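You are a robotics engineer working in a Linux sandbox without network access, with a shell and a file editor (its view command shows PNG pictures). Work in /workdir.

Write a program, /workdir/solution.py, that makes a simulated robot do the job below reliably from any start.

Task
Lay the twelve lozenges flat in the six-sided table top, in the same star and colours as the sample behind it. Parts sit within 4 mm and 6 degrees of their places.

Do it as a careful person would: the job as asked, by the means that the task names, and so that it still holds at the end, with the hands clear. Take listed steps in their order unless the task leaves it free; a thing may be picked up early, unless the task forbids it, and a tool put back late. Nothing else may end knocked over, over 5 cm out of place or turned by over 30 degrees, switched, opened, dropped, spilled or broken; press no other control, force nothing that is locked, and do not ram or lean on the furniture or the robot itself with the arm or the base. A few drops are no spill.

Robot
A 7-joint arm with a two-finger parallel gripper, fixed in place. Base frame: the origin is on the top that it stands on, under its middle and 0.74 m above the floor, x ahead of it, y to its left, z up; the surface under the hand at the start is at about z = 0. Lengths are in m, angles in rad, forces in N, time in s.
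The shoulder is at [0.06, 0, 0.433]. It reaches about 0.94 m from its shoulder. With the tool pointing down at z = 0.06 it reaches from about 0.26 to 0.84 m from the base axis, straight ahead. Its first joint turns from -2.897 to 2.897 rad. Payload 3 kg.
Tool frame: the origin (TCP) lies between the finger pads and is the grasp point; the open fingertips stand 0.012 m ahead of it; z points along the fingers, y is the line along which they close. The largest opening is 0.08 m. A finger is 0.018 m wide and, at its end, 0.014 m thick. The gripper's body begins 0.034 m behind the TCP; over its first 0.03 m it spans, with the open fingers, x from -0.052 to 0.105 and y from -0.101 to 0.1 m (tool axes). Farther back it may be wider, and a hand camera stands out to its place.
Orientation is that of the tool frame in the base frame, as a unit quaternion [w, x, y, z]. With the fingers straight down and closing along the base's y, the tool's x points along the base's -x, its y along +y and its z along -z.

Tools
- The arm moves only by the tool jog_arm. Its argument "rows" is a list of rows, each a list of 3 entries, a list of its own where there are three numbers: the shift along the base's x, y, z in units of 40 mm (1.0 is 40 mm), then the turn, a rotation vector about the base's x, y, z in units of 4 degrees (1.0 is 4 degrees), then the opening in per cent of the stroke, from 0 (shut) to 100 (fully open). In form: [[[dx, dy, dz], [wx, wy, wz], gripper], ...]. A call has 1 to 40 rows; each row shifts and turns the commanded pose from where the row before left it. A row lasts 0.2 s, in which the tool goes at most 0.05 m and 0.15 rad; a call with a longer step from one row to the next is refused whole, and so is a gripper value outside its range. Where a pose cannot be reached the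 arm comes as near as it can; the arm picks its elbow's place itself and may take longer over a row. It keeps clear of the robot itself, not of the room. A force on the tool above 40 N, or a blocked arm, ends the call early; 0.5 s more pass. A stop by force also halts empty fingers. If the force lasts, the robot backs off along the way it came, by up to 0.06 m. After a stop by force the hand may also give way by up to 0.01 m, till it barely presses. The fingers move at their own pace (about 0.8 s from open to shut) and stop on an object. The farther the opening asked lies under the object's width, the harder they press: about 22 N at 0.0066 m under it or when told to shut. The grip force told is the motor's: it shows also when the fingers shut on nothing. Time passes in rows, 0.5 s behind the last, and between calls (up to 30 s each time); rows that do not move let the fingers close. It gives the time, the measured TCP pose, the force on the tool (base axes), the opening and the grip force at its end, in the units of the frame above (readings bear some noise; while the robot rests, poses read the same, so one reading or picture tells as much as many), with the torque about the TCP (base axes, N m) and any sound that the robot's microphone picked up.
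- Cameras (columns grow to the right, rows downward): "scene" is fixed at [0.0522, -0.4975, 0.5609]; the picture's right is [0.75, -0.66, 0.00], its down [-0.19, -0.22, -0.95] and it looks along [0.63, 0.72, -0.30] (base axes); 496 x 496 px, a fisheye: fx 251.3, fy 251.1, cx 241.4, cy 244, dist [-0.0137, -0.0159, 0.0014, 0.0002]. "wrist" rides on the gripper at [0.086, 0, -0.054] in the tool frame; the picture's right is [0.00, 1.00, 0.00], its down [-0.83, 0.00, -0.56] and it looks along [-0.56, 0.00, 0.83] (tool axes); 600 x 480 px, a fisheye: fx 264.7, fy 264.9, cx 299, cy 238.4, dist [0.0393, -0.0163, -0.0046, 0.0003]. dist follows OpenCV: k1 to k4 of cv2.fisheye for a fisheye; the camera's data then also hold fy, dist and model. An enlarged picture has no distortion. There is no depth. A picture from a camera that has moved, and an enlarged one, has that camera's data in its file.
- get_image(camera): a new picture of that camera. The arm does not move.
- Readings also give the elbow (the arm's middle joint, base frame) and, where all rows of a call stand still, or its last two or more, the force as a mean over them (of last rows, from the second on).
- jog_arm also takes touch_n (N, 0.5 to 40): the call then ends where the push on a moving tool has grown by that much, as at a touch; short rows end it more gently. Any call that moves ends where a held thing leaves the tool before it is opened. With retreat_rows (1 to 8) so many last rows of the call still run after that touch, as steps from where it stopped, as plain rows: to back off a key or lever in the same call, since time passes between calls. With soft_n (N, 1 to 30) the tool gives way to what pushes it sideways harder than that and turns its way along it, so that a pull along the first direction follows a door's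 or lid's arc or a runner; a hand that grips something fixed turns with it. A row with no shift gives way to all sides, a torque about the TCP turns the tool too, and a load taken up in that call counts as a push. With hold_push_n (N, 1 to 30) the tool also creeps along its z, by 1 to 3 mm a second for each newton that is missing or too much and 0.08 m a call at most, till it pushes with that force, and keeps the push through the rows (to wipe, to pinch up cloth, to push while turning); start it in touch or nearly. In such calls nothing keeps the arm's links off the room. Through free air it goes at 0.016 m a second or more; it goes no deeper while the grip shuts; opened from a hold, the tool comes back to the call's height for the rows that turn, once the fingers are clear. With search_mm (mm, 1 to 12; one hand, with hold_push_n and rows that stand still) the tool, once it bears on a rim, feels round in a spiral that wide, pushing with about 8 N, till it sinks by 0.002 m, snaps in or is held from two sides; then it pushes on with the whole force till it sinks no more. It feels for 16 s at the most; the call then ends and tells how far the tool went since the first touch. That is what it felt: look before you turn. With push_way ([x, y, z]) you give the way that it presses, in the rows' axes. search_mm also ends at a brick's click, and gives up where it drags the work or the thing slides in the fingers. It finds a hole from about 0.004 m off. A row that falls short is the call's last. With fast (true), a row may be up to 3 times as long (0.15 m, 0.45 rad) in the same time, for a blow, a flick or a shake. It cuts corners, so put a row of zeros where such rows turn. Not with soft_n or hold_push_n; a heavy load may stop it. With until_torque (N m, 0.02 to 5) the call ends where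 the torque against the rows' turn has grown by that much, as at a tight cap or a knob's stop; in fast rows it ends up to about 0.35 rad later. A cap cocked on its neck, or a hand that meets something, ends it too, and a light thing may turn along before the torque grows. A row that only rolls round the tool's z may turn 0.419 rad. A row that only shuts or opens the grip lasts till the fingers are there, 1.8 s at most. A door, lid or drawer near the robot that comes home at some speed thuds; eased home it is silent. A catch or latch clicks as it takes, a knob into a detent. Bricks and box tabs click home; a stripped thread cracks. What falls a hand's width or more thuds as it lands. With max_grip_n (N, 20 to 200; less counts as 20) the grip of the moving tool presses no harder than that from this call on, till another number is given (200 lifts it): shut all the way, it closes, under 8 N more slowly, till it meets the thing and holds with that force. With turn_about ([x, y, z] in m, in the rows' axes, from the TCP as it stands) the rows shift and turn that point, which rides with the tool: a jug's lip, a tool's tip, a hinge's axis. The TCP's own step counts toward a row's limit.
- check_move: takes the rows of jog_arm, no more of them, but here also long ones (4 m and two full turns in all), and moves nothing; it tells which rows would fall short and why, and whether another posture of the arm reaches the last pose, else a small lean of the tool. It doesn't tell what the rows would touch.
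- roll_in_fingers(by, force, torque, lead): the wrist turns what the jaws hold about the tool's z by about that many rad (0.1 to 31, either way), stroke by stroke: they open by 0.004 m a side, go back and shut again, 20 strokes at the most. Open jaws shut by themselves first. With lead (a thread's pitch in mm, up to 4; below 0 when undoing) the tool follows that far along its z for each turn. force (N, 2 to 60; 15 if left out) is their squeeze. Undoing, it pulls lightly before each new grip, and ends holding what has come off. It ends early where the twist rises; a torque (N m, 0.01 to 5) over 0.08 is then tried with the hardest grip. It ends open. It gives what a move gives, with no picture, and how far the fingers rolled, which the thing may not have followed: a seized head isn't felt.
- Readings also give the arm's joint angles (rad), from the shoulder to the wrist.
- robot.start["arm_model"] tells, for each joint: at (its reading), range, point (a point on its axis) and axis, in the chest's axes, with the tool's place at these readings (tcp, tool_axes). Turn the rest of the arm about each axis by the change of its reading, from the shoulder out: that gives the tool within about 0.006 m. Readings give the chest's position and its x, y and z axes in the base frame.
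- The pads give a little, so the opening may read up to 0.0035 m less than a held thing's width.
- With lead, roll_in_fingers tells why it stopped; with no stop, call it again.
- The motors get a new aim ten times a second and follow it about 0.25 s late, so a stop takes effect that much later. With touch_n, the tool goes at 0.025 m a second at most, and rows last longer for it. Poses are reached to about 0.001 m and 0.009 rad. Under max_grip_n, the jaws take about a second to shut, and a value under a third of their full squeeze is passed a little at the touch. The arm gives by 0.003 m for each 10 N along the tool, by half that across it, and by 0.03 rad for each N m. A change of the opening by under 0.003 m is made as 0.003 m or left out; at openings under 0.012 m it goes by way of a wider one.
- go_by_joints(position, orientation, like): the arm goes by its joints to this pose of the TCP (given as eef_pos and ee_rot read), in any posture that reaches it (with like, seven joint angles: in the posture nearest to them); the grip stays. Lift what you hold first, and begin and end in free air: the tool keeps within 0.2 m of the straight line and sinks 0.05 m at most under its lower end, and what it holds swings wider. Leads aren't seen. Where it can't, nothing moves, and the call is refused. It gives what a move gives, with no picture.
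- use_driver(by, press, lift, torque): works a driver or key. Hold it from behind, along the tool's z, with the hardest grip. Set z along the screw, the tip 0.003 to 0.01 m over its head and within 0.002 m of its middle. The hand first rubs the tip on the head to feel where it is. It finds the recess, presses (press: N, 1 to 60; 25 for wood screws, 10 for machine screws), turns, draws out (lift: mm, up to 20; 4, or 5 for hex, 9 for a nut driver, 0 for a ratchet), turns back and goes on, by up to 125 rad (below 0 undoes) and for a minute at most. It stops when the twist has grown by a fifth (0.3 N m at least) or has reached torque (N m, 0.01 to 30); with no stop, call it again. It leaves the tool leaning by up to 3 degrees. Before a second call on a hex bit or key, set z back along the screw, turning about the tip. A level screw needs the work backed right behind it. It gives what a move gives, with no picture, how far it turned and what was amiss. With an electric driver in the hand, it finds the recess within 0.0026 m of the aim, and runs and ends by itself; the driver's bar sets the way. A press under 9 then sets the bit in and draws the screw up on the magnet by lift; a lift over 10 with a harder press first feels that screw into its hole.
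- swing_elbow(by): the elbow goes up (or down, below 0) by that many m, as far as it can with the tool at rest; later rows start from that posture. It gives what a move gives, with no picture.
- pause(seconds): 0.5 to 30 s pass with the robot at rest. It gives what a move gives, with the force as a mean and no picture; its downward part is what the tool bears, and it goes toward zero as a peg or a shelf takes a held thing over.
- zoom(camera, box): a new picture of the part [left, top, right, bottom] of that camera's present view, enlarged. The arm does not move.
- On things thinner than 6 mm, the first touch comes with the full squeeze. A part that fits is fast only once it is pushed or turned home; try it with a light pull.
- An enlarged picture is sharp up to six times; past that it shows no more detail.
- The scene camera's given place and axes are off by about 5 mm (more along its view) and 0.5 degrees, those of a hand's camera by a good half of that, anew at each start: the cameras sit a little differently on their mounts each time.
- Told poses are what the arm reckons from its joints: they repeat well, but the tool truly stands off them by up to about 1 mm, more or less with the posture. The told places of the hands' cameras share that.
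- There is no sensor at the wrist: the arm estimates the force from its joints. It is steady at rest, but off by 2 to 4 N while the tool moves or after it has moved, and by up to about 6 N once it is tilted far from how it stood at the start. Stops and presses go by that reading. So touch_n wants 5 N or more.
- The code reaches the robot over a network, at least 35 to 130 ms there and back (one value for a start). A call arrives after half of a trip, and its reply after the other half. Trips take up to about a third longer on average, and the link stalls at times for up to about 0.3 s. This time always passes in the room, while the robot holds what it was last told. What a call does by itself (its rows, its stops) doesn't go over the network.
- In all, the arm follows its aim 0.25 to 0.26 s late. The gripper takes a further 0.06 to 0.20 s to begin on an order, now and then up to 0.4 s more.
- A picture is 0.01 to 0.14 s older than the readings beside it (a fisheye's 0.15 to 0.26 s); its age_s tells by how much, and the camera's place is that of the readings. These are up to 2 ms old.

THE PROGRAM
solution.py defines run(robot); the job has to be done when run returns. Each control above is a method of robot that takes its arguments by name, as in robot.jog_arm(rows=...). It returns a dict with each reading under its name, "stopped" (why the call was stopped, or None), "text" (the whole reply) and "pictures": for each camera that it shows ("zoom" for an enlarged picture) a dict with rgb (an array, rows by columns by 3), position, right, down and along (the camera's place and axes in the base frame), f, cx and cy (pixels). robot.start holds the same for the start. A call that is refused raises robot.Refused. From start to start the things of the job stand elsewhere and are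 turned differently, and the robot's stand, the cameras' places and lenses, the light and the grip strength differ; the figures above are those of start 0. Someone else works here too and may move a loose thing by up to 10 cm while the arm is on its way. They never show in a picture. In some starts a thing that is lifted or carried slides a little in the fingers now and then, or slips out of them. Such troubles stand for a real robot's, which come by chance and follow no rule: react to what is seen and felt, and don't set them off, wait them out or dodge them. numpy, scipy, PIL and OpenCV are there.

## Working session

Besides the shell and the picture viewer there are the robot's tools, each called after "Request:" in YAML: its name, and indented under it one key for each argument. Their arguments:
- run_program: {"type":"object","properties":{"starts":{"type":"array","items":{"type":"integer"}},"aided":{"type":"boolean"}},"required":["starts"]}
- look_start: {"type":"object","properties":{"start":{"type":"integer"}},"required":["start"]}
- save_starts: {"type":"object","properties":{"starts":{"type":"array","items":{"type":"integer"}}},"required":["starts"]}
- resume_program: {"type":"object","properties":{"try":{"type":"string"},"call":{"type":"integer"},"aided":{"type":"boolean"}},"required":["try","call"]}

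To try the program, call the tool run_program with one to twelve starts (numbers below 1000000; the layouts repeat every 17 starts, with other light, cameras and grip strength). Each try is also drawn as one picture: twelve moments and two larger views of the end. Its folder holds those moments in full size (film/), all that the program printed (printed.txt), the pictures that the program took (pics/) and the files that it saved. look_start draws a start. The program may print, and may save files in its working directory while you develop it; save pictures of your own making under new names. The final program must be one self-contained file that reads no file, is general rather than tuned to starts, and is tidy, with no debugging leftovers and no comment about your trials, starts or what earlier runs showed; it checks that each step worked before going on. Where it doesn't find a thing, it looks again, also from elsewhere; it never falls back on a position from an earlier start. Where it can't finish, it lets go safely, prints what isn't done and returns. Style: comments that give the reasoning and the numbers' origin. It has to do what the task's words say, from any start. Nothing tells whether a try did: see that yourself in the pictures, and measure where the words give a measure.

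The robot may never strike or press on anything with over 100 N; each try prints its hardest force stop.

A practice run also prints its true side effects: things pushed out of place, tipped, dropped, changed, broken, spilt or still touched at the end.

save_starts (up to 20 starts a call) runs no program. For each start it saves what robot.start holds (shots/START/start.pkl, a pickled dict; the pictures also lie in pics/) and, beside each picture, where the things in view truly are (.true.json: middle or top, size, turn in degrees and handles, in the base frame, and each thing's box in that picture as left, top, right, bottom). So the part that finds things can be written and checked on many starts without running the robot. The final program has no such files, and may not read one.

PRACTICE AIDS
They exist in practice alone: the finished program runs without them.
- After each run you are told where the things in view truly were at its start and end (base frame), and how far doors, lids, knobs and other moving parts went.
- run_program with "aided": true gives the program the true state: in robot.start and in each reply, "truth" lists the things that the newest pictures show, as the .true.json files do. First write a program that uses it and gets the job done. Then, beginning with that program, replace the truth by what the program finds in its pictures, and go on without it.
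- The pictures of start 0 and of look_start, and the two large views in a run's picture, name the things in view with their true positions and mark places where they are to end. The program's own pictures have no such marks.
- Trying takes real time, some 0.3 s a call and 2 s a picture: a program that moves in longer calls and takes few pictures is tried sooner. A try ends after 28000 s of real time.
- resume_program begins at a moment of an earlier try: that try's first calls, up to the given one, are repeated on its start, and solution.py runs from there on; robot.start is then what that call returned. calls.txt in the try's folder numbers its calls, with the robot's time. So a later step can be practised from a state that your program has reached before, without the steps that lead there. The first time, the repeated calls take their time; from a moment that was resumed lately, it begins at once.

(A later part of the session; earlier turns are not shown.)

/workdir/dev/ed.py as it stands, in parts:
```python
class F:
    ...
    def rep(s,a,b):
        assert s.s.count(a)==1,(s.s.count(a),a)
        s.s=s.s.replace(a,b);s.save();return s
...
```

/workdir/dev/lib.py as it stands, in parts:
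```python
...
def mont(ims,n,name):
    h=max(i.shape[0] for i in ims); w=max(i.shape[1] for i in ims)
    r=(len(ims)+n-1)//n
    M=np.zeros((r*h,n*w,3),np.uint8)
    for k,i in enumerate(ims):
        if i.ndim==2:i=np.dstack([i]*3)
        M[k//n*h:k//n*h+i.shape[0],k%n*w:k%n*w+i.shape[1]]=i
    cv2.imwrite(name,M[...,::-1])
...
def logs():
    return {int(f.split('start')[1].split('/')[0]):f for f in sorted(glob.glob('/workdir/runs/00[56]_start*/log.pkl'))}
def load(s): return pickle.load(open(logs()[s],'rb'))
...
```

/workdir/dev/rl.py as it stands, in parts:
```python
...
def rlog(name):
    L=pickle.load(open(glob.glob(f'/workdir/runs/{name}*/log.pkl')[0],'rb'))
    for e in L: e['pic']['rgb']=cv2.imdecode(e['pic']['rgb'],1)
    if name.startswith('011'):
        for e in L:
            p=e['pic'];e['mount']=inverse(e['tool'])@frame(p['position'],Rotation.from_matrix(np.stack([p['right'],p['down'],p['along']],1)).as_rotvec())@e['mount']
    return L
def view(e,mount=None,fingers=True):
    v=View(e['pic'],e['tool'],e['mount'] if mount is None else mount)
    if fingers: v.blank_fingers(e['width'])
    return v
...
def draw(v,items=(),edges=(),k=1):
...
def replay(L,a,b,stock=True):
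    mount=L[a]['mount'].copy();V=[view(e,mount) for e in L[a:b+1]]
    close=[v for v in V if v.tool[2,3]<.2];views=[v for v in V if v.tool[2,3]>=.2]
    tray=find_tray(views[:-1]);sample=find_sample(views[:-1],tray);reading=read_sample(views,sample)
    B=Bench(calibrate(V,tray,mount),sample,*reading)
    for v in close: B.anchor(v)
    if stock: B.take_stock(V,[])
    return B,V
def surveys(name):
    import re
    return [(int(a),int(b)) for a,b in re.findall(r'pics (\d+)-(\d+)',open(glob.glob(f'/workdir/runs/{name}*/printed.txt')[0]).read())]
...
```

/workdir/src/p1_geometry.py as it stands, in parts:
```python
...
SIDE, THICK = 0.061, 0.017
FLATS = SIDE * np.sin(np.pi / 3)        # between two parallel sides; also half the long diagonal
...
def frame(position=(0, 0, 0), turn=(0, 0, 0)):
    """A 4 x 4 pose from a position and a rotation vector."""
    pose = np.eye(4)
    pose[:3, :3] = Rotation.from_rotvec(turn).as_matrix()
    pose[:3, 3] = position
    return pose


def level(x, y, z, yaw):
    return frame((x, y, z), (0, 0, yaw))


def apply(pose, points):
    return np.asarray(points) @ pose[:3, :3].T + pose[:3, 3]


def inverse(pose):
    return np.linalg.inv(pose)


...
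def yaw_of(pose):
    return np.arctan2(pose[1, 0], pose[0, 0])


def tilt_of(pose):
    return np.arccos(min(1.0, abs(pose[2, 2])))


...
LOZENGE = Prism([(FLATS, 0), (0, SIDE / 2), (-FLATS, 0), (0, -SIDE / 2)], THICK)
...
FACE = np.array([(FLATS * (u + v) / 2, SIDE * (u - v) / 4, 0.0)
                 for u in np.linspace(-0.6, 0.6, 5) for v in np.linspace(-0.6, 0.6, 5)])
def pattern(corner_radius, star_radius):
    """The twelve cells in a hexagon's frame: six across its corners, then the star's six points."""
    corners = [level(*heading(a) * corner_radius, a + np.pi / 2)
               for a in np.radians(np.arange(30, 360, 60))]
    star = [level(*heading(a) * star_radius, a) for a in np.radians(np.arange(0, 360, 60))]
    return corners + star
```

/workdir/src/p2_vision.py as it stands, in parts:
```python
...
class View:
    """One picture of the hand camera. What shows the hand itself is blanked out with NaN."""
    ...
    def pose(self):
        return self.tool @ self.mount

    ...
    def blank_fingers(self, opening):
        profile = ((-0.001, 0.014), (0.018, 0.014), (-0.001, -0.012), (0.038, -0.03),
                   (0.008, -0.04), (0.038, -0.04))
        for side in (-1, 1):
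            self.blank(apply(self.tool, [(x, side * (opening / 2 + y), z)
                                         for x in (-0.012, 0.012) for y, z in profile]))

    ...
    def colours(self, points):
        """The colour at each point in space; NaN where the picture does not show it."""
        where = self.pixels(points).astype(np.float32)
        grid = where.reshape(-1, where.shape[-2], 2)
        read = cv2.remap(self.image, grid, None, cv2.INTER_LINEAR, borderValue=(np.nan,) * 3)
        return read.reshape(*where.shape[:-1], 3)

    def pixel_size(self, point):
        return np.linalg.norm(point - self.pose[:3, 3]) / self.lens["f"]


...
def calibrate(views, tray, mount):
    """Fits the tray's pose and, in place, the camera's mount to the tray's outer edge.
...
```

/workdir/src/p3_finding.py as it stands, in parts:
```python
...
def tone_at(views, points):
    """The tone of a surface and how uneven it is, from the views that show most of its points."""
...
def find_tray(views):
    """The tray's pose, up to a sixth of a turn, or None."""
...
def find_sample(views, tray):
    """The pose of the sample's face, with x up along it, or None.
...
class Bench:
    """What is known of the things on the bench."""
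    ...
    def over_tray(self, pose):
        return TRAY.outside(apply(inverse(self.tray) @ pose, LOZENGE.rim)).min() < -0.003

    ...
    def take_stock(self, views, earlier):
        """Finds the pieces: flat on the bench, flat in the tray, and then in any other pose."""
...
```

```bash
cd /workdir && sed -n 260,520p src/p5_job.py
```

```text
        """The pose near the goal at which a piece goes down with the widest gap round it."""
        shifts = [np.array([x, y, 0]) * 0.0004 for x in range(-9, 10) for y in range(-9, 10)]
        return shifted(goal, max(shifts, key=lambda shift: (
            min(self.bench.room(shifted(goal, shift)), 0.003) - 0.15 * np.linalg.norm(shift))))

    def insert(self, goal):
        """Lowers the held piece into its gap in the tray, as far as the fingers allow.

        They cannot enter the joints, so they stop just above the neighbours or the rim. If the
        piece catches on an edge, it is lifted, measured again and tried a little to one side.
        """
        def tool_for(place, height):
            return shifted(to_told @ place @ inverse(self.in_hand), (0, 0, height))

        widest = self.way_in(goal)
        to_told = self.look_at_held(anchor=True)
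        for attempt in range(5):
            entry = shifted(widest, 0.0007 * bool(attempt) * heading(attempt * np.pi / 2))
            self.arm.feel(tool_for(entry, THICK + 0.004))
            to_told = self.look_at_held(anchor=True)
            drop = max(self.drop_needed(place @ inverse(self.in_hand)) for place in (entry, goal))
            if drop > THICK - 0.002:
                raise Setback("the lozenge sits too deep in the fingers")
            self.arm.move(tool_for(entry, THICK + 0.002))
            self.arm.feel(tool_for(entry, drop))
            if self.arm.pose[2, 3] < tool_for(entry, drop + 0.002)[2, 3]:
                self.arm.feel(tool_for(goal, drop))
                return
        raise Setback("the lozenge did not go into its gap")

    def lay(self, goal):
        """Lays the held piece down at the goal, and checks that it lies there."""
        self.trying = goal @ inverse(self.in_hand)
        self.travel(above(self.trying))
        if self.bench.over_tray(goal):
            self.insert(goal)
        else:
            self.look_at_held()
            tool = goal @ inverse(self.in_hand)
            self.arm.move(shifted(tool, (0, 0, THICK + 0.008)))
            self.arm.feel(tool)
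            if self.arm.pose[2, 3] > tool[2, 3] + 0.005:
                raise Setback("the lozenge did not get down to the bench")
        piece, self.held = self.held, None
        self.arm.grip(OPEN)
        piece.pose = goal
        self.bench.pieces.append(piece)
        self.arm.move(above(self.arm.aim))
        self.recheck(piece)

    def slide(self, piece, goal):
        """Presses the shut fingers on a piece's top and slides it to the goal; false if the arm
        cannot get there. The pads grip the wood better than the wood grips the tray.

        A piece that lies askew is pressed on its high side, which levels it, and is wiggled at
        the goal so that it finds its gap.
        """
        def ends(y, yaw, pitch):
            spot = (*(0.018 * piece.pose[2, :2] + (0, y)), 0)
            return [fingertips_at(apply(pose, spot), yaw_of(pose) + yaw, pitch)
                    for pose in (piece.pose, goal)]

        def cost(contact):
            return sum(map(self.effort, ends(*contact))) + 100 * abs(contact[0]) + 20 * abs(contact[2])

        goal = aligned(goal, piece.pose)
        contacts = itertools.product((0, 0.01, -0.01), np.radians((90, -90, 0, 180)),
                                     np.radians((0, 6, -6, 12, -12)))
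        contact = next((contact for contact in sorted(contacts, key=cost) if cost(contact) < np.inf
                        and all(map(self.can_work_at, ends(*contact)))), None)
        if contact is None or piece.slides >= 3:
            return False
        piece.slides += 1
        self.trying = ends(*contact)[0]
        self.arm.opening = OPEN
        self.travel(above(shifted(self.trying, (0, 0, 0.03 * tilt_of(piece.pose)))))
        to_told = self.recheck(piece)
        start, end = (to_told @ tool for tool in ends(*contact))
        self.arm.grip(0)
        self.arm.move(shifted(start, (0, 0, 0.01 + 0.025 * tilt_of(piece.pose))))
        if self.arm.feel(shifted(start, (0, 0, -0.01))):
            raise Setback("the fingers did not meet the lozenge's top")
        # The arm and the pads give about a millimetre before the piece follows.
        way = (end - start)[:3, 3] * (1, 1, 0)
        end = shifted(end, 0.001 * way / (np.linalg.norm(way) + 1e-9))
        wiggle = [] if piece.is_flat else np.linspace(0, 2 * np.pi, 7)
        self.arm.press_along(end, *(shifted(end, 0.003 * heading(a)) for a in wiggle), end)
        self.arm.move(above(self.arm.aim))
        self.arm.grip(OPEN)
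        piece.pose = goal
        self.recheck(piece)
        return True

    def free_hand(self):
        """After a setback: lifts the hand, and sets down on the bench what it may still hold."""
        if self.arm.aim[2, 3] < CARRY_Z - 0.005:
            self.arm.move(above(self.arm.aim))
        self.arm.grip(self.arm.opening)
        if self.held and self.arm.width > 0.01:
            tools = [twin @ fingertips_at((0, 0, -0.014), np.pi / 6, 0)
                     for place in self.spare_places() for twin in twins(place)]
            for tool in sorted(tools, key=self.effort):
                way = self.can_work_at(tool) and self.route(shifted(above(tool), (0, 0, 0.02)))
                if way and self.arm.move(*way):
                    break
            if self.arm.width > 0.01:
                self.arm.feel(shifted(self.arm.aim, (0, 0, TIP + 0.003 - self.arm.aim[2, 3])))
                self.arm.grip(min(self.arm.width + 0.012, STROKE))
                self.arm.move(above(self.arm.aim))
        self.held = None

    # ---- deciding

    def open_cells(self):
        return [cell for cell in self.bench.cells
                if not any(piece.lies_in(cell) for piece in self.bench.pieces)]

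    def loose_pieces(self):
        return [piece for piece in self.bench.pieces
                if not any(piece.lies_in(cell) for cell in self.bench.cells)]

    def spare_places(self):
        """Free places where the arm works at ease. They are taken from where pieces have lain
        and half way between two such, since there is sure to be bench there."""
        def is_spare(point):
            return (self.bench.fixtures(point) > 0.1 and TRAY.outside(apply(to_tray, point)) > 0.085
                    and all(apart(frame(point), piece.pose) > 0.115 for piece in self.bench.pieces))

        to_tray = inverse(self.bench.tray)
        points = [(a + b) / 2 for a, b in itertools.combinations_with_replacement(self.lain, 2)]
        points.sort(key=lambda point: abs(np.linalg.norm(point[:2] - AXIS) - 0.48))
        return [level(*point, yaw) for point in itertools.islice(filter(is_spare, points), 3)
                for yaw in np.radians((0, 60, 120))]

    def transfer(self, pieces, goals, choice):
        """Takes one of the pieces to one of the goals with one grasp of the choice, by the
        easiest way there is; false if there is none."""
        ways = []
        for grasp, cost in choice:
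            points = apply(grasp, np.vstack([fingers(OPEN), fingers(FLATS)]))
            starts = [(self.effort(pose @ grasp), piece, pose)
                      for piece in pieces for pose in twins(piece.pose)
                      if self.bench.clearance(apply(pose, points), piece).min() > 0.0004]
            ends = [(self.effort(pose @ grasp), pose)
                    for goal in goals if starts for pose in twins(goal)]
            ways += [(cost + taking + laying, piece, start, end, grasp)
                     for taking, piece, start in starts for laying, end in ends]
        for cost, piece, start, end, grasp in sorted(ways, key=lambda way: way[0]):
            if cost < np.inf and self.can_work_at(start @ grasp) and self.can_work_at(end @ grasp):
                piece.pose = start
                self.take(piece, grasp)
                self.lay(end)
                return True
        return False

    def home_of(self, piece):
        """The open cell of its wood that a piece lies in or on, roughly, or None."""
        near = [cell for cell in self.open_cells() if cell.wood == piece.wood
                and apart(piece.pose, cell.pose) < 0.05 and abs(piece.pose[:2, 0] @ cell.pose[:2, 1]) < 0.5]
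        return min(near, key=lambda cell: apart(piece.pose, cell.pose), default=None)

    def tidy(self, strays):
        """Deals with one of the pieces that are in or on the tray but not in their places."""
        for piece in strays:
            home = self.home_of(piece)
            if home and piece.is_flat and self.slide(piece, home.pose):
                return True
        if self.transfer(strays, self.spare_places(), CLEARING):
            return True
        # The fingers have no room beside it. It is pressed into its own gap; or else, and every
        # third time, it is drawn out over the edge that it leans on.
        for piece in strays:
            home = self.home_of(piece)
            if not piece.is_flat:
                uphill = -piece.pose[:2, 2] / (np.linalg.norm(piece.pose[:2, 2]) + 1e-9)
                out = level(*(piece.pose[:2, 3] + 0.035 * uphill), LAID_Z + THICK, yaw_of(piece.pose))
                if self.slide(piece, home.pose if home and self.idle % 3 < 2 else out):
                    return True
        # One that lies flat in a wrong gap is freed by taking out its neighbours.
        wrong = [piece for piece in strays if piece.is_flat and not self.home_of(piece)]
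        around = [other for other in self.bench.pieces if self.bench.over_tray(other.pose)
                  and any(apart(other.pose, piece.pose) < 0.11 for piece in wrong)]
        return self.transfer(around, self.spare_places(), CLEARING)

    def widen(self, cell):
        """If a gap is too narrow, slides the neighbour that juts into it back to its place."""
        refusals = sum(apart(tool, cell.pose) < 0.015 for tool in self.failed)
        if self.bench.room(self.way_in(cell.pose)) > 0.0001 + 0.0003 * refusals:
            return False
        outline = apply(cell.pose, LOZENGE.rim - (0, 0, THICK / 2))
        laid = [(LOZENGE.clearance(apply(inverse(piece.pose), outline)).min(), piece, place.pose)
                for piece in self.bench.pieces for place in self.bench.cells if piece.lies_in(place)]
        return any(gap < 0.0007 and self.slide(piece, place)
                   for gap, piece, place in sorted(laid, key=lambda item: item[0]))

    def nearest_workable(self, cell):
        """The cell's pose, or where the robot's own base is in the open hand's way, a pose
        farther in from which the piece can be slid home."""
        inward = (self.bench.tray[:3, 3] - cell.pose[:3, 3]) * (1, 1, 0)
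        for share in (0, 0.25, 0.48):
            pose = shifted(cell.pose, share * inward)
            tools = sorted((twin @ grasp for grasp, _ in LAYING for twin in twins(pose)), key=tilt_of)
            if any(strain(tool) < np.inf and self.can_work_at(tool) for tool in tools):
                return pose
        return cell.pose

    def step(self):
        """Does the next thing that brings the pattern on; false if there is nothing it can do."""
        loose = self.loose_pieces()
        if self.tidy([piece for piece in loose if self.bench.over_tray(piece.pose)]):
            return True
        # The corners come first: they rest against the rim, and then frame the star. Of each
        # kind, the cells nearest the robot are the choosiest about the grasp.
        cells = self.open_cells()
        cells = [cell for cell in cells if cell in self.bench.cells[:6]] or cells
        for cell in sorted(cells, key=lambda cell: polar(cell.pose)[0]):
            goal = self.nearest_workable(cell)
            pieces = [piece for piece in loose if piece.wood == cell.wood]
            if pieces and self.bench.room(goal) > -0.003 and (
                    self.widen(cell) or self.transfer(pieces, [goal], LAYING)):
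                return True
        # What lies too near or too far for a steep grasp is first put where it can be taken anew.
        wanted = [piece for piece in loose if any(piece.wood == cell.wood for cell in cells)]
        return self.transfer(wanted, self.spare_places(), CLEARING)

    def work(self):
        """Surveys, and lays pieces till a step fails or none is left; then surveys again.

        The job is done when a survey finds every cell filled. It is given up after ten rounds
        in a row that brought it no further.
        """
        fewest = 13
        while self.idle < 10:
            try:
                self.trying = None
                self.survey()
                if not self.open_cells():
                    return True
                for _ in range(24):
                    if not (self.open_cells() and self.step()):
                        break
            except Setback as setback:
                print(f"Looking again: {setback}.")
                self.failed += [] if self.trying is None else [self.trying]
                self.free_hand()
            left = len(self.open_cells()) if self.bench else 13
            fewest, self.idle = min(left, fewest), 0 if left < fewest else self.idle + 1
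        return False


def run(robot):
    job = Job(robot)
    done = job.work()
    job.arm.opening = STROKE
    job.rise()
    if done:
        print("All twelve lozenges lie in their places.")
    elif job.bench:
        print(f"Not done: {len(job.open_cells())} of the twelve places are not filled.")
    else:
        print("Not done: the table top or its sample was not found; nothing was moved.")
```

```bash
cd /workdir && cat dev/wrap.py dev/rl.py dev/t_b.py dev/t_stock.py dev/build.sh dev/ed.py; ls runs | tr '\n' ' '
```

```text
# ======== development logging (not part of the final program)
import pickle as _pk, time as _tm
_run=run
def run(robot):
    LOG=[];S={'truth':[],'r':robot.start,'n':0,'pic':0,'cm':0,'fits':[],'anch':None,'j4':0,'j3':0}
    def f(a,k=1000,d=1): return np.round(np.asarray(a)*k,d).tolist()
    def js(): return f(S['r']['joint angles'],1,2)
    class R:
        start=robot.start;Refused=robot.Refused
        def jog_arm(s,**k):
            r=robot.jog_arm(**k);S['r']=r;S['n']+=1
            if r['stopped'] or 'out of reach' in r['text']: print('     [call %d] stop:'%S['n'],(r['stopped'] or 'OUT OF REACH')[11:60],r['eef_pos'],r['contact_force'],r['width'],js())
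            return r
        def swing_elbow(s,**k):
            b=js();r=robot.swing_elbow(**k);S['r']=r;S['n']+=1;print('     swing',b,js());return r
        def go_by_joints(s,**k):
            b=js();r=robot.go_by_joints(**k);S['r']=r;S['n']+=1;print('     UNTWIST',b,js());return r
        def check_move(s,**k):
            S['n']+=1;S['cm']+=1;return robot.check_move(**k)
        def get_image(s,**k):
            r=robot.get_image(**k);S['truth']=r.get('truth',[]);S['n']+=1;S['pic']+=1;return r
        def __getattr__(s,n): return getattr(robot,n)
    def near(p):
        T=[t for t in S['truth'] if 'loz' in t['name']]
        if not T: return ''
        c=apply(p,(0,0,-THICK/2))
        t=min(T,key=lambda t:np.linalg.norm(np.array(t['centre'])-c))
        return 'T-est %s yaw %.1f tilt %s'%(f(np.array(t['centre'])-c),(t['yaw']-np.degrees(yaw_of(p))+90)%180-90,t['tilt'])
    def hook(cls,name,fn):
        old=getattr(cls,name)
        def new(self,*a,**k): return fn(old,self,*a,**k)
        setattr(cls,name,new)
    def look(old,self):
        v=old(self);j=S['job'];S['fits']=[];S['anch']=None
        LOG.append(dict(pic={k:x for k,x in v.lens.items()},tool=self.pose,width=self.width,mount=self.mount.copy(),truth=S['truth'],call=S['n'],in_hand=j.in_hand,held=j.held is not None,joints=js(),
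            bench=None if j.bench is None else dict(tray=j.bench.tray,sample=j.bench.sample,woods=j.bench.woods,kinds=[c.wood for c in j.bench.cells],pieces=[(p.pose,p.wood) for p in j.bench.pieces])))
        return v
    hook(Arm,'picture',look)
    global fit
    _fit=fit
    def fit(*a,**k):
        r=_fit(*a,**k);S['fits'].append(r);return r
    def anchor(old,self,view,*a):
        r=old(self,view,*a);S['anch']=r;return r
    hook(Bench,'anchor',anchor)
    def anch(p):
        return '' if S['anch'] is None else 'anchor %s'%f(difference(S['anch']@p,p))
    def sup(): return [f(r[1],1,2) for r in S['fits']]
    def survey(old,self,*a):
        S.setdefault('m0',self.arm.mount.copy());S['job']=self;t=_tm.time();n=len(LOG);old(self,*a);B=self.bench
        print('survey',self.idle,'pics %d-%d'%(n,len(LOG)-1),'call',S['n'],'t=%.0f'%S['r']['clock'],'pieces',len(B.pieces),np.bincount([p.wood for p in B.pieces]).tolist(),'kinds',''.join(str(c.wood) for c in B.cells),'open',len(self.open_cells()),'minsup %.2f'%min(p.support for p in B.pieces),'tray',f(B.tray[:2,3]),'%.2f'%np.degrees(yaw_of(B.tray)),'mount',f(difference(self.arm.mount,S['m0'])),'real %.0f'%(_tm.time()-t))
        for p in self.loose_pieces():
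            if B.over_tray(p.pose) or tilt_of(p.pose)>.03 or p.pose[2,3]>.02: print('   odd piece wood',p.wood,f(p.pose[:3,3]),'yaw %.1f tilt %.1f sup %.2f'%(np.degrees(yaw_of(p.pose)),np.degrees(tilt_of(p.pose)),p.support),near(p.pose))
        o=[]
        for k,c in enumerate(B.cells):
            for p in B.pieces:
                if p.lies_in(c,.008,.2): o.append('%d:%.1f/%.1f'%(k,1000*apart(p.pose,c.pose),np.degrees(difference(aligned(p.pose,c.pose),c.pose)[5])))
        if o: print('   cells',' '.join(o))
    hook(Job,'survey',survey)
    def take(old,self,piece,tool):
        c=polar(piece.pose@tool);print('take wood',piece.wood,'r %.3f az %.0f roll %.0f lean %.0f'%(c[0],*np.degrees([c[1],c[3],c[4]])),'tips',f(apply(tool,(0,0,TIP))),'call',S['n'],'t=%.0f'%S['r']['clock'],'checks',S['cm'])
        return old(self,piece,tool)
    hook(Job,'take',take)
    def lay(old,self,goal,*a):
        k=int(np.argmin([apart(c.pose,goal) for c in self.bench.cells]));print('  lay cell',k,'off %.1f'%(1000*apart(self.bench.cells[k].pose,goal)),'room %.1f'%(1000*self.bench.room(self.way_in(goal))),'call',S['n'])
        return old(self,goal,*a)
    hook(Job,'lay',lay)
    def slide(old,self,piece,goal):
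        print('slide by %.1f tilt %.0f'%(1000*apart(piece.pose,goal),np.degrees(tilt_of(piece.pose))),'call',S['n']);return old(self,piece,goal)
    hook(Job,'slide',slide)
    def recheck(old,self,piece,*a):
        b=piece.pose
        try: return old(self,piece,*a)
        finally:
            d=difference(piece.pose,b);print('    recheck #%d'%(len(LOG)-1),f(d[:3]),'yaw %.1f'%np.degrees(d[5]),'sup',sup(),near(piece.pose),anch(piece.pose),'j',js()[1:4])
    hook(Job,'recheck',recheck)
    def held(old,self,*a,**k):
        b=self.in_hand;p=None
        try:
            p=old(self,*a,**k);return p
        finally:
            if p is None: print('    held #%d FAILED'%(len(LOG)-1),'w',self.arm.width,'sup',sup())
            else:
                w=inverse(p)@self.arm.pose@self.in_hand
                d=difference(self.in_hand,b);print('    held #%d'%(len(LOG)-1),'w %.1f'%(1000*self.arm.width),'change',f(d[:3]),f(np.degrees(d[3:]),1),'sup',sup(),'tilt %.1f'%np.degrees(tilt_of(w)),near(w),anch(w))
    hook(Job,'look_at_held',held)
    import random
    rng=random.Random(int(abs(robot.start['eef_pos'][0])*1e5)+int(robot.start['clock']*10)+globals().get('SEED',0))
    def jog(old,self,steps,**g):
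        j=S.get('job');S['inj']=S.get('inj',0)
        if globals().get('INJECT') and j and j.held and len(steps)>6 and not g and self.width>.04 and S['inj']<globals().get('MOST',99) and j.bench.over_tray(steps[-1]) and len(j.open_cells())<=globals().get('FROM',12) and rng.random()<INJECT:
            S['inj']+=1;k=len(steps)-rng.choice([1,2,2,3,3,4,4,5]);print('INJECTED SLIP %d rows before the end'%(len(steps)-k))
            rows=self._rows(steps)
            for row in rows[k:]: row[2]=100
            self._read(self.robot.jog_arm(rows=rows[-40:]));self.aim=self.pose;return False
        return old(self,steps,**g)
    hook(Arm,'_jog',jog)
    def grip(old,self,o):
        if o>0 and self.opening==0 and self.width>.04: print('      release miss',f(difference(self.pose,S['goal'])),'z %.1f'%(1000*self.pose[2,3]))
        return old(self,o)
    hook(Arm,'grip',grip)
    def feel(old,self,*p):
        S['goal']=p[-1];return old(self,*p)
    hook(Arm,'feel',feel)
    try: _run(R())
    finally:
        print('end t=%.0f calls %d pics %d'%(S['r']['clock'],S['n'],S['pic']))
        for e in LOG: e['pic']['rgb']=cv2.imencode('.png',e['pic']['rgb'])[1]
        _pk.dump(LOG,open('log.pkl','wb'))
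import sys,time
from lib import *
exec(''.join(open(f).read() for f in sorted(glob.glob('/workdir/src/p*.py'))))
def rlog(name):
    L=pickle.load(open(glob.glob(f'/workdir/runs/{name}*/log.pkl')[0],'rb'))
    for e in L: e['pic']['rgb']=cv2.imdecode(e['pic']['rgb'],1)
    if name.startswith('011'):
        for e in L:
            p=e['pic'];e['mount']=inverse(e['tool'])@frame(p['position'],Rotation.from_matrix(np.stack([p['right'],p['down'],p['along']],1)).as_rotvec())@e['mount']
    return L
def view(e,mount=None,fingers=True):
    v=View(e['pic'],e['tool'],e['mount'] if mount is None else mount)
    if fingers: v.blank_fingers(e['width'])
    return v
def bench(e):
    b=e['bench'];B=Bench(b['tray'],b['sample'],b['woods'],b['kinds']);B.pieces=[Lozenge(p,w) for p,w in b['pieces']];return B
def draw(v,items=(),edges=(),k=1):
    im=v.lens['rgb'].copy();m=np.isnan(v.image[...,0]);im[m]=im[m]*.75+[0,0,50]
    im=cv2.resize(im,None,fx=k,fy=k,interpolation=cv2.INTER_CUBIC)
    for shape,pose in items:
        for p in v.pixels(apply(pose,shape.rim)): cv2.circle(im,tuple(((p+.5)*k-.5).round().astype(int).tolist()),1,(0,255,255),-1)
    for ed in edges:
        if ed is None: continue
        for p,c,o in zip(v.pixels(ed.seen_at),ed.contrast,ed.sharp): cv2.circle(im,tuple(((p+.5)*k-.5).round().astype(int).tolist()),2,(255,0,255) if c<.45 else (0,255,0) if o else (0,0,255),-1)
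    return im
def show(L,idx,name='/tmp/v/a.png',n=3,k=1):
    ims=[]
    for i in idx:
        e=L[i];v=view(e,fingers=not e['held']);items=[];ed=[]
        if e['bench']:
            B=bench(e);items=[(TRAY,B.tray)]+[(LOZENGE,p.pose) for p in B.pieces];ed=[find_edges(v,TRAY,B.tray,.004,B.clearance)]
        if e['held']: items.append((LOZENGE,e['tool']@e['in_hand']));ed.append(find_edges(v,LOZENGE,e['tool']@e['in_hand'],.003))
        im=draw(v,items,ed,k);cv2.putText(im,str(i),(5,25),0,.8,(255,255,255),2);ims.append(im)
    mont(ims,n,name)
def replay(L,a,b,stock=True):
    mount=L[a]['mount'].copy();V=[view(e,mount) for e in L[a:b+1]]
    close=[v for v in V if v.tool[2,3]<.2];views=[v for v in V if v.tool[2,3]>=.2]
    tray=find_tray(views[:-1]);sample=find_sample(views[:-1],tray);reading=read_sample(views,sample)
    B=Bench(calibrate(V,tray,mount),sample,*reading)
    for v in close: B.anchor(v)
    if stock: B.take_stock(V,[])
    return B,V
def surveys(name):
    import re
    return [(int(a),int(b)) for a,b in re.findall(r'pics (\d+)-(\d+)',open(glob.glob(f'/workdir/runs/{name}*/printed.txt')[0]).read())]
if __name__=='__main__':
    show(rlog(sys.argv[1]),list(map(int,sys.argv[2:])))
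from rl import *
for name,idx in (('012_start3',[0]),('013_start0',[3,4,8]),('013_start14',[1,2,3]),('013_start2',[1])):
    L=rlog(name);S=surveys(name)
    for i in idx:
        t=time.time();B,V=replay(L,*S[i])
        print(name,i,len(B.pieces),np.bincount([p.wood for p in B.pieces]),'laid',sum(any(p.lies_in(c) for c in B.cells) for p in B.pieces),'%.0fs'%(time.time()-t))
        for p in B.pieces:
            if not any(p.lies_in(c) for c in B.cells) and (B.over_tray(p.pose) or not p.is_flat): print('    ',p.wood,np.round(1000*p.pose[:3,3]),'%.0f %.0f sup %.2f'%(np.degrees(yaw_of(p.pose)),np.degrees(tilt_of(p.pose)),p.support))
from rl import *
def tool_of(r):
    q=r['ee_rot'];return frame(r['eef_pos'],Rotation.from_quat([*q[1:],q[0]]).as_rotvec())
def cam(p): return frame(p['position'],Rotation.from_matrix(np.stack([p['right'],p['down'],p['along']],1)).as_rotvec())
def mk(r,mount,st):
    v=View(r['pictures']['wrist'],cam(r['pictures']['wrist'])@inverse(cam(st['pictures']['wrist']))@tool_of(st),mount);v.blank_fingers(.08);return v
for s in logs():
    L=load(s);mount=np.eye(4);V=[mk(r,mount,L[0][1]) for t,r in L[1:]];t0=time.time()
    F=[fit(V[:6],TRAY,c,[0.005, 0.005, 0.002, 0.005, 0.005, 0.04]) for c in outline_candidates(V[:6],TRAY,np.array([0.3,0,RIM_Z]),0.75,0.005,4)]
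    tray=calibrate(V,max(F,key=lambda f:f[1][1])[0],mount)
    P=find_sample(V[:6],tray)
    cols=np.array([tone_at(V,apply(P@c,FACE))[0] for c in pattern(1.5*SIDE,FLATS)])
    for k in range(6):
        if not np.isfinite(cols[k]).all(): cols[k]=cols[2]
    kinds=fclusterdata(cols,3,'maxclust',method='ward')-1
    b=Bench(tray,P,np.array([cols[kinds==k].mean(0) for k in range(3)]),kinds)
    t1=time.time();b.take_stock(V,[])
    T=[t for t in truth(L) if 'loz' in t['name']]
    err=[min(np.linalg.norm(p.pose[:2,3]-t['centre'][:2]) for t in T) for p in b.pieces]
    names={(int(p.wood),min(T,key=lambda t:np.linalg.norm(p.pose[:2,3]-t['centre'][:2]))['name'][0]) for p in b.pieces}
    print(s,np.round([f[1][1] for f in F],2),kinds[[0,6,7]],len(b.pieces),sorted(names),'err %.1f'%(max(err)*1000),'sup %.2f'%min(p.support for p in b.pieces),'uneven %.2f'%max(tone_at(V,apply(p.pose,FACE))[1] for p in b.pieces),'%.1fs %.1fs'%(t1-t0,time.time()-t1))
#!/bin/bash
cd /workdir
if [ "$1" = final ]; then cat src/p*.py > solution.py; else cat src/p*.py dev/wrap.py $1 > solution.py; fi
python -c "import solution" && wc -l solution.py; rm -rf __pycache__
class F:
    def __init__(s,n):
        import glob
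        s.p=glob.glob('/workdir/src/%s*.py'%n)[0] if len(n)==2 else n;s.s=open(s.p).read()
    def rep(s,a,b):
        assert s.s.count(a)==1,(s.s.count(a),a)
        s.s=s.s.replace(a,b);s.save();return s
    def between(s,a,b,new):
        assert s.s.count(a)==1,(s.s.count(a),a)
        i=s.s.index(a);j=s.s.index(b,i) if b else len(s.s);s.s=s.s[:i]+new+s.s[j:];s.save();return s
    def save(s): open(s.p,'w').write(s.s)
002_start2 003_start2 004_start7 005_start10 005_start11 005_start17 005_start18 005_start19 005_start20 005_start21 005_start22 005_start23 005_start7 005_start8 005_start9 006_start12 006_start13 006_start14 006_start15 006_start16 007_start14 008_start3 009_start3 010_start3 011_start3 011_start7 012_start3 013_start0 013_start14 013_start2 013_start6 
```

```bash
cd /workdir/dev && cat lib.py && cat > t_b.py <<'EOF'
from rl import *
def truths(L,a,b):
    T={}
    for e in L[a:b+1]:
        for t in e['truth']:
            if 'loz' in t['name']: T[t['name']]=t
    return list(T.values())
for name,idx in (('013_start0',[3,4,8]),('013_start14',[2,3]),('013_start2',[1])):
    L=rlog(name);S=surveys(name)
    for i in idx:
        t=time.time();B,V=replay(L,*S[i]);T=truths(L,*S[i])
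        print(name,i,S[i],len(B.pieces),np.bincount([p.wood for p in B.pieces]),'ntruth',len(T),'%.0fs'%(time.time()-t))
        for p in B.pieces:
            c=apply(p.pose,(0,0,-THICK/2));e=min(np.linalg.norm(c-t['centre']) for t in T)
            if e>.003 or p.support<.88: print('    ',p.wood,np.round(1000*p.pose[:3,3]),'%.0f %.0f sup %.2f uneven %.2f tone %.2f err %.0f'%(np.degrees(yaw_of(p.pose)),np.degrees(tilt_of(p.pose)),p.support,p.uneven,np.linalg.norm(B.woods-p.tone,axis=1).min(),1000*e))
        for t in T:
            if min(np.linalg.norm(apply(p.pose,(0,0,-THICK/2))-t['centre']) for p in B.pieces)>.004: print('   missed',t['name'],t['centre'],t['tilt'])
EOF
python t_b.py
```

```text
import numpy as np, cv2, pickle, json
def project(p,P):
    P=np.asarray(P,float)-p['position']
    x=P@p['right'];y=P@p['down'];z=P@p['along']
    fy=p.get('fy',p['f'])
    if p.get('model')=='fisheye':
        r=np.hypot(x,y)+1e-12;t=np.arctan2(r,z);k=p['dist'];t2=t*t
        s=t*(1+t2*(k[0]+t2*(k[1]+t2*(k[2]+t2*k[3]))))/r
        s=np.where(t>1.5,1e3,s)
        return np.stack([p['cx']+p['f']*x*s,p['cy']+fy*y*s],-1)
    return np.stack([p['cx']+p['f']*x/z,p['cy']+fy*y/z],-1)
def top(p,z,x0,x1,y0,y1,res):
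    # picture: up = +x, left = +y
    xs=np.arange(x1,x0,-res);ys=np.arange(y1,y0,-res)
    X,Y=np.meshgrid(xs,ys,indexing='ij')
    uv=project(p,np.stack([X,Y,np.full_like(X,z)],-1)).astype(np.float32)
    return cv2.remap(p['rgb'],uv[...,0],uv[...,1],cv2.INTER_CUBIC)
def grid(im,x1,y1,res,step=0.05):
    im=im.copy()
    for x in np.arange(-1,1,step):
        r=int(round((x1-x)/res))
        if 0<=r<im.shape[0]:
            im[r,::3]=(0,255,255);cv2.putText(im,'%.2f'%x,(0,r),0,.35,(255,255,0))
    for y in np.arange(-1,1,step):
        c=int(round((y1-y)/res))
        if 0<=c<im.shape[1]:
            im[::3,c]=(0,255,255);cv2.putText(im,'%.2f'%y,(c,10),0,.35,(255,255,0))
    return im
def mont(ims,n,name):
    h=max(i.shape[0] for i in ims); w=max(i.shape[1] for i in ims)
    r=(len(ims)+n-1)//n
    M=np.zeros((r*h,n*w,3),np.uint8)
    for k,i in enumerate(ims):
        if i.ndim==2:i=np.dstack([i]*3)
        M[k//n*h:k//n*h+i.shape[0],k%n*w:k%n*w+i.shape[1]]=i
    cv2.imwrite(name,M[...,::-1])
def start(s): return pickle.load(open(f'/workdir/shots/{s}/start.pkl','rb'))
import glob
def logs():
    return {int(f.split('start')[1].split('/')[0]):f for f in sorted(glob.glob('/workdir/runs/00[56]_start*/log.pkl'))}
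def load(s): return pickle.load(open(logs()[s],'rb'))
def truth(L):
    T={}
    for t,r in L:
        for x in r['truth']: T[(x['name'],round(x['centre'][0],2),round(x['centre'][1],2))]=x
    return list(T.values())
013_start0 3 (90, 100) 13 [7 3 3] ntruth 3 16s
     1 [456. 186.  17.] 61 0 sup 1.00 uneven 0.10 tone 0.19 err 209
     0 [1046.  365.   17.] 178 0 sup 0.80 uneven 0.13 tone 1.17 err 718
     0 [518. -98.  25.] 75 0 sup 1.00 uneven 0.05 tone 0.10 err 107
     0 [336. -50.  25.] -105 0 sup 1.00 uneven 0.06 tone 0.24 err 94
     0 [ 451. -164.   25.] 15 0 sup 1.00 uneven 0.06 tone 0.38 err 54
     1 [388. -36.  25.] 136 0 sup 1.00 uneven 0.10 tone 0.00 err 55
     2 [373. -88.  25.] -165 0 sup 0.99 uneven 0.09 tone 0.07 err 53
     0 [494.  -8.  25.] 135 0 sup 0.96 uneven 0.04 tone 0.11 err 54
     2 [ 466. -112.   25.] -45 0 sup 0.95 uneven 0.11 tone 0.24 err 54
     0 [403.  17.  25.] -165 0 sup 0.88 uneven 0.06 tone 0.22 err 56
013_start0 4 (103, 113) 14 [8 3 3] ntruth 3 15s
     0 [1056.  340.   17.] 125 0 sup 0.85 uneven 0.07 tone 1.11 err 713
     0 [965. 426.  17.] 98 0 sup 0.82 uneven 0.16 tone 0.96 err 690
     1 [857. 547.  17.] 135 0 sup 0.73 uneven 0.14 tone 0.90 err 705
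     0 [336. -50.  25.] -105 0 sup 1.00 uneven 0.04 tone 0.29 err 94
     0 [ 451. -165.   25.] 15 0 sup 1.00 uneven 0.07 tone 0.31 err 53
     1 [388. -37.  25.] 136 0 sup 1.00 uneven 0.10 tone 0.31 err 56
     2 [373. -89.  25.] -165 0 sup 1.00 uneven 0.09 tone 0.00 err 53
     0 [517. -98.  25.] 75 0 sup 0.93 uneven 0.07 tone 0.19 err 106
     2 [ 465. -113.   25.] -45 0 sup 0.90 uneven 0.13 tone 0.38 err 53
     0 [402.  17.  25.] -165 0 sup 0.87 uneven 0.05 tone 0.30 err 56
     2 [441. -20.  25.] 75 0 sup 0.84 uneven 0.14 tone 0.19 err 3
     0 [493.  -8.  25.] 135 0 sup 0.83 uneven 0.09 tone 0.13 err 53
013_start0 8 (147, 157) 14 [9 2 3] ntruth 3 16s
     0 [850. 545.  17.] 99 0 sup 0.84 uneven 0.16 tone 0.98 err 699
     0 [918. 490.  17.] 133 0 sup 0.82 uneven 0.13 tone 0.89 err 700
     0 [998. 409.  17.] 132 0 sup 0.76 uneven 0.13 tone 0.96 err 704
     0 [336. -50.  25.] -105 0 sup 1.00 uneven 0.05 tone 0.21 err 94
     0 [ 451. -164.   25.] 15 0 sup 1.00 uneven 0.07 tone 0.35 err 53
     1 [388. -36.  25.] 136 0 sup 1.00 uneven 0.10 tone 0.14 err 56
     2 [373. -88.  25.] -165 0 sup 1.00 uneven 0.09 tone 0.00 err 53
     2 [ 466. -113.   25.] -44 0 sup 0.94 uneven 0.11 tone 0.46 err 53
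     0 [517. -98.  25.] 75 0 sup 0.92 uneven 0.08 tone 0.26 err 106
     0 [402.  17.  25.] -165 0 sup 0.88 uneven 0.06 tone 0.19 err 56
     2 [441. -20.  25.] 75 0 sup 0.84 uneven 0.16 tone 0.10 err 4
     0 [493.  -8.  25.] 135 0 sup 0.82 uneven 0.09 tone 0.11 err 53
013_start14 2 (67, 77) 12 [6 4 2] ntruth 3 15s
     2 [ 11. 484.  17.] 30 0 sup 1.00 uneven 0.08 tone 0.12 err 339
     1 [105. 389.  17.] 20 0 sup 0.96 uneven 0.07 tone 1.48 err 205
     1 [-269.  723.   17.] 43 0 sup 0.85 uneven 0.12 tone 0.28 err 704
     1 [-193.  796.   17.] 45 0 sup 0.77 uneven 0.12 tone 0.24 err 709
     0 [309. 305.  25.] 163 0 sup 1.00 uneven 0.03 tone 0.16 err 107
     0 [219. 282.  25.] -135 0 sup 1.00 uneven 0.05 tone 0.17 err 55
     0 [194. 191.  25.] -75 0 sup 1.00 uneven 0.05 tone 0.18 err 54
     0 [260. 126.  25.] -15 0 sup 1.00 uneven 0.04 tone 0.14 err 94
     0 [375. 240.  25.] 105 0 sup 1.00 uneven 0.10 tone 0.29 err 94
013_start14 3 (86, 96) 12 [6 4 2] ntruth 3 27s
     1 [106. 389.  17.] 21 0 sup 1.00 uneven 0.08 tone 1.50 err 204
     2 [ 10. 484.  17.] 30 0 sup 0.99 uneven 0.07 tone 0.15 err 339
     1 [-197.  787.   17.] 76 0 sup 0.74 uneven 0.10 tone 0.53 err 704
     0 [309. 305.  25.] 164 0 sup 1.00 uneven 0.03 tone 0.19 err 107
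     0 [219. 282.  25.] -135 0 sup 1.00 uneven 0.05 tone 0.21 err 54
     0 [195. 191.  25.] -75 0 sup 1.00 uneven 0.05 tone 0.20 err 54
     0 [261. 126.  25.] -15 0 sup 1.00 uneven 0.04 tone 0.17 err 93
     0 [376. 240.  25.] 105 0 sup 1.00 uneven 0.09 tone 0.30 err 94
     1 [246. 177.  25.] -135 0 sup 1.00 uneven 0.09 tone 1.41 err 54
     1 [-139.  842.   31.] 44 25 sup 1.00 uneven 0.09 tone 1.02 err 713
   missed walnut lozenge [0.522, -0.023, 0.026] 0
013_start2 1 (41, 51) 11 [5 3 3] ntruth 3 44s
     2 [387. 672.  17.] 4 0 sup 1.00 uneven 0.11 tone 0.01 err 285
     1 [204.  -1.  17.] 65 0 sup 1.00 uneven 0.18 tone 0.01 err 308
     1 [316. 509.  17.] 155 0 sup 0.98 uneven 0.11 tone 0.41 err 191
     0 [273. 203.  25.] -60 0 sup 1.00 uneven 0.07 tone 0.19 err 162
     0 [355. 157.  25.] 0 0 sup 1.00 uneven 0.08 tone 0.25 err 93
     0 [354. 343.  25.] -180 0 sup 0.97 uneven 0.07 tone 0.12 err 162
     0 [273. 296.  25.] -120 0 sup 0.93 uneven 0.09 tone 0.21 err 187
     2 [386. 659.  27.] 6 2 sup 1.00 uneven 0.12 tone 0.00 err 280
```

```bash
cd /workdir/dev && cat > t_c.py <<'EOF'
from rl import *
ims=[]
for name,i,G in (('013_start0',4,[(1.056,.34,125),(.965,.426,98),(.857,.547,135)]),('013_start14',2,[(-.269,.723,43),(-.193,.796,45),(-.139,.842,44)])):
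    L=rlog(name);a,b=surveys(name)[i]
    V=[view(e) for e in L[a:b+1]]
    c=np.array([*G[1][:2],.017])
    V=sorted([v for v in V if np.isfinite(v.colours(c[None,None])).all()],key=lambda v:v.pixel_size(c))[:2]
    for v in V: ims.append(draw(v,[(LOZENGE,level(x,y,.017,np.radians(w))) for x,y,w in G]))
mont(ims,2,'/tmp/v/a.png')
EOF
python t_c.py
```

```text
(no output)
```

View /tmp/v/a.png

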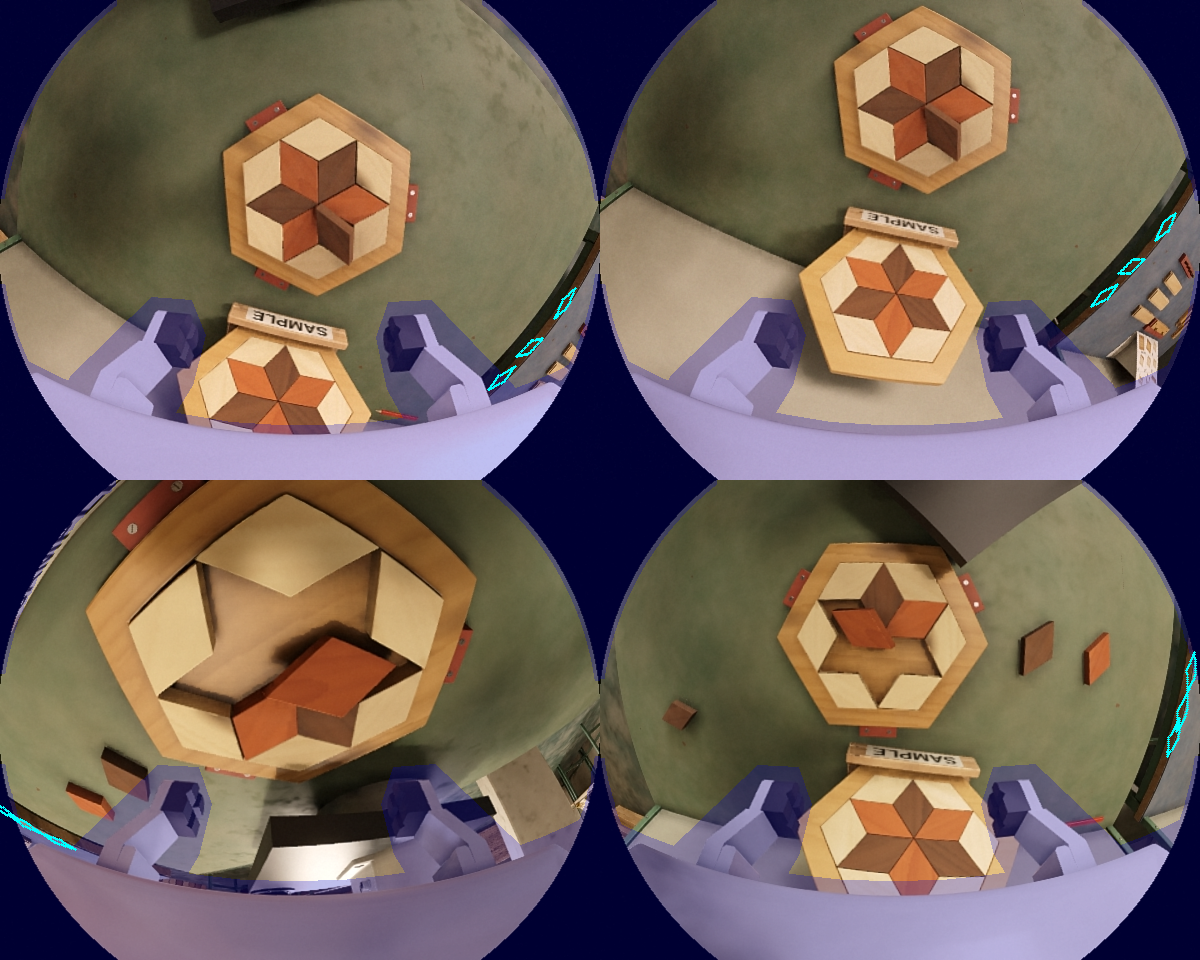

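```bash
cd /workdir/dev && python - <<'EOF'
from ed import F
F('p2').rep('''        return np.linalg.norm(point - self.pose[:3, 3]) / self.lens["f"]
''','''        return np.linalg.norm(point - self.pose[:3, 3]) / self.lens["f"]

    def steepness(self, point):
        """The sine of the angle at which the view looks down on a point."""
        ray = self.pose[:3, 3] - point
        return ray[2] / np.linalg.norm(ray)
''')
F('p3').rep('''        shown = [view for view in views
                 if np.isfinite(view.colours(apply(pose, FACE))).mean() > 0.7]
''','''        # At a low angle, any clutter far behind would pass for an outline.
        shown = [view for view in views if view.steepness(pose[:3, 3]) > 0.45
                 and np.isfinite(view.colours(apply(pose, FACE))).mean() > 0.7]
''')
EOF
cat > t_all.py <<'EOF'
from rl import *
from multiprocessing import Pool
cv2.setNumThreads(1)
def tool_of(r):
    q=r['ee_rot'];return frame(r['eef_pos'],Rotation.from_quat([*q[1:],q[0]]).as_rotvec())
def cam(p): return frame(p['position'],Rotation.from_matrix(np.stack([p['right'],p['down'],p['along']],1)).as_rotvec())
def uniq(lists):
    T=[]
    for l in lists:
        for t in l:
            if 'loz' in t['name'] and not any(np.linalg.norm(np.subtract(t['centre'],u['centre']))<.004 for u in T): T.append(t)
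    return T
def case(c):
    name,i=c
    if name=='scan':
        L=load(i);st=L[0][1];mount=inverse(tool_of(st))@cam(st['pictures']['wrist']);V=[]
        for t,r in L[1:]:
            v=View(r['pictures']['wrist'],tool_of(r),mount);v.blank_fingers(.08);V.append(v)
        tray=calibrate(V,find_tray(V[:6]),mount);P=find_sample(V[:6],tray)
        cols=np.array([tone_at(V,apply(P@c,FACE))[0] for c in pattern(1.5*SIDE,FLATS)])
        for k in range(6):
            if not np.isfinite(cols[k]).all(): cols[k]=cols[2]
        kinds=fclusterdata(cols,3,'maxclust',method='ward')-1
        B=Bench(tray,P,np.array([cols[kinds==k].mean(0) for k in range(3)]),kinds)
        return B,V,uniq(r['truth'] for t,r in L)
    L=rlog(name);a,b=surveys(name)[i];B,V=replay(L,a,b,False)
    return B,V,uniq(e['truth'] for e in L[a:b+1])
def one(c):
    B,V,T=case(c);w0=B.woods.copy();t=time.time();B.take_stock(V,[]);t=time.time()-t
    out=[];real=[]
    for p in B.pieces:
        m=apply(p.pose,(0,0,-THICK/2));u=min(T,key=lambda t:np.linalg.norm(m-t['centre']));e=np.linalg.norm(m-u['centre'])
        d=np.linalg.norm(w0-p.tone,axis=1).min()
        if e>.004 or not p.is_flat: out.append('    %s w%d %s yaw %.0f tilt %.0f sup %.2f uneven %.2f tone %.2f err %.0f truetilt %s'%('GHOST' if e>.004 else 'odd',p.wood,np.round(1000*p.pose[:3,3]),np.degrees(yaw_of(p.pose)),np.degrees(tilt_of(p.pose)),p.support,p.uneven,d,1000*e,u['tilt']))
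        if e<=.004: real.append((p.support,p.uneven,d,B.over_tray(p.pose),p.wood,u['name'][0]))
    for u in T:
        if min(np.linalg.norm(apply(p.pose,(0,0,-THICK/2))-u['centre']) for p in B.pieces)>.004: out.append('    MISSED %s %s %s'%(u['name'],u['centre'],u['tilt']))
    sup=lambda k:min([r[0] for r in real if r[3]==k],default=1)
    return '%s %s n=%d/%d %s sup bench %.2f tray %.2f uneven %.2f tone %.2f %.0fs'%(*c,len(B.pieces),len(T),'' if len({r[4:] for r in real})==3 else 'WOODS!',sup(0),sup(1),max(r[1] for r in real),max(r[2] for r in real),t)+''.join('\n'+o for o in out)
def cases(args):
    C=[]
    for a in args:
        if a=='scan': C+=[('scan',s) for s in logs()]
        elif ':' in a: C+=[(a.split(':')[0],int(i)) for i in a.split(':')[1].split(',')]
        else: C+=[(a,i) for i in range(len(surveys(a)))]
    return C
if __name__=='__main__':
    with Pool(2) as P:
        for r in P.imap(one,cases(sys.argv[1:])): print(r,flush=True)
EOF
export OMP_NUM_THREADS=1 OPENBLAS_NUM_THREADS=1; time python t_all.py scan 013_start0:0,1,2,3,4,8 013_start14 013_start2 013_start6 012_start3
```

```text
multiprocessing.pool.RemoteTraceback: 
"""
Traceback (most recent call last):
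  File "/workdir/dev/t_all.py", line 29, in one
    B,V,T=case(c);w0=B.woods.copy();t=time.time();B.take_stock(V,[]);t=time.time()-t
          ~~~~^^^
  File "/workdir/dev/t_all.py", line 18, in case
    v=View(r['pictures']['wrist'],tool_of(r),mount);v.blank_fingers(.08);V.append(v)
                                  ~~~~~~~^^^
  File "/workdir/dev/t_all.py", line 5, in tool_of
    q=r['ee_rot'];return frame(r['eef_pos'],Rotation.from_quat([*q[1:],q[0]]).as_rotvec())
      ~^^^^^^^^^^
KeyError: 'ee_rot'
"""

The above exception was the direct cause of the following exception:

Traceback (most recent call last):
  File "/workdir/dev/t_all.py", line 49, in <module>
    for r in P.imap(one,cases(sys.argv[1:])): print(r,flush=True)
             ~~~~~~^^^^^^^^^^^^^^^^^^^^^^^^^
KeyError: 'ee_rot'

real	0m0.607s
user	0m0.451s
sys	0m0.101s
```

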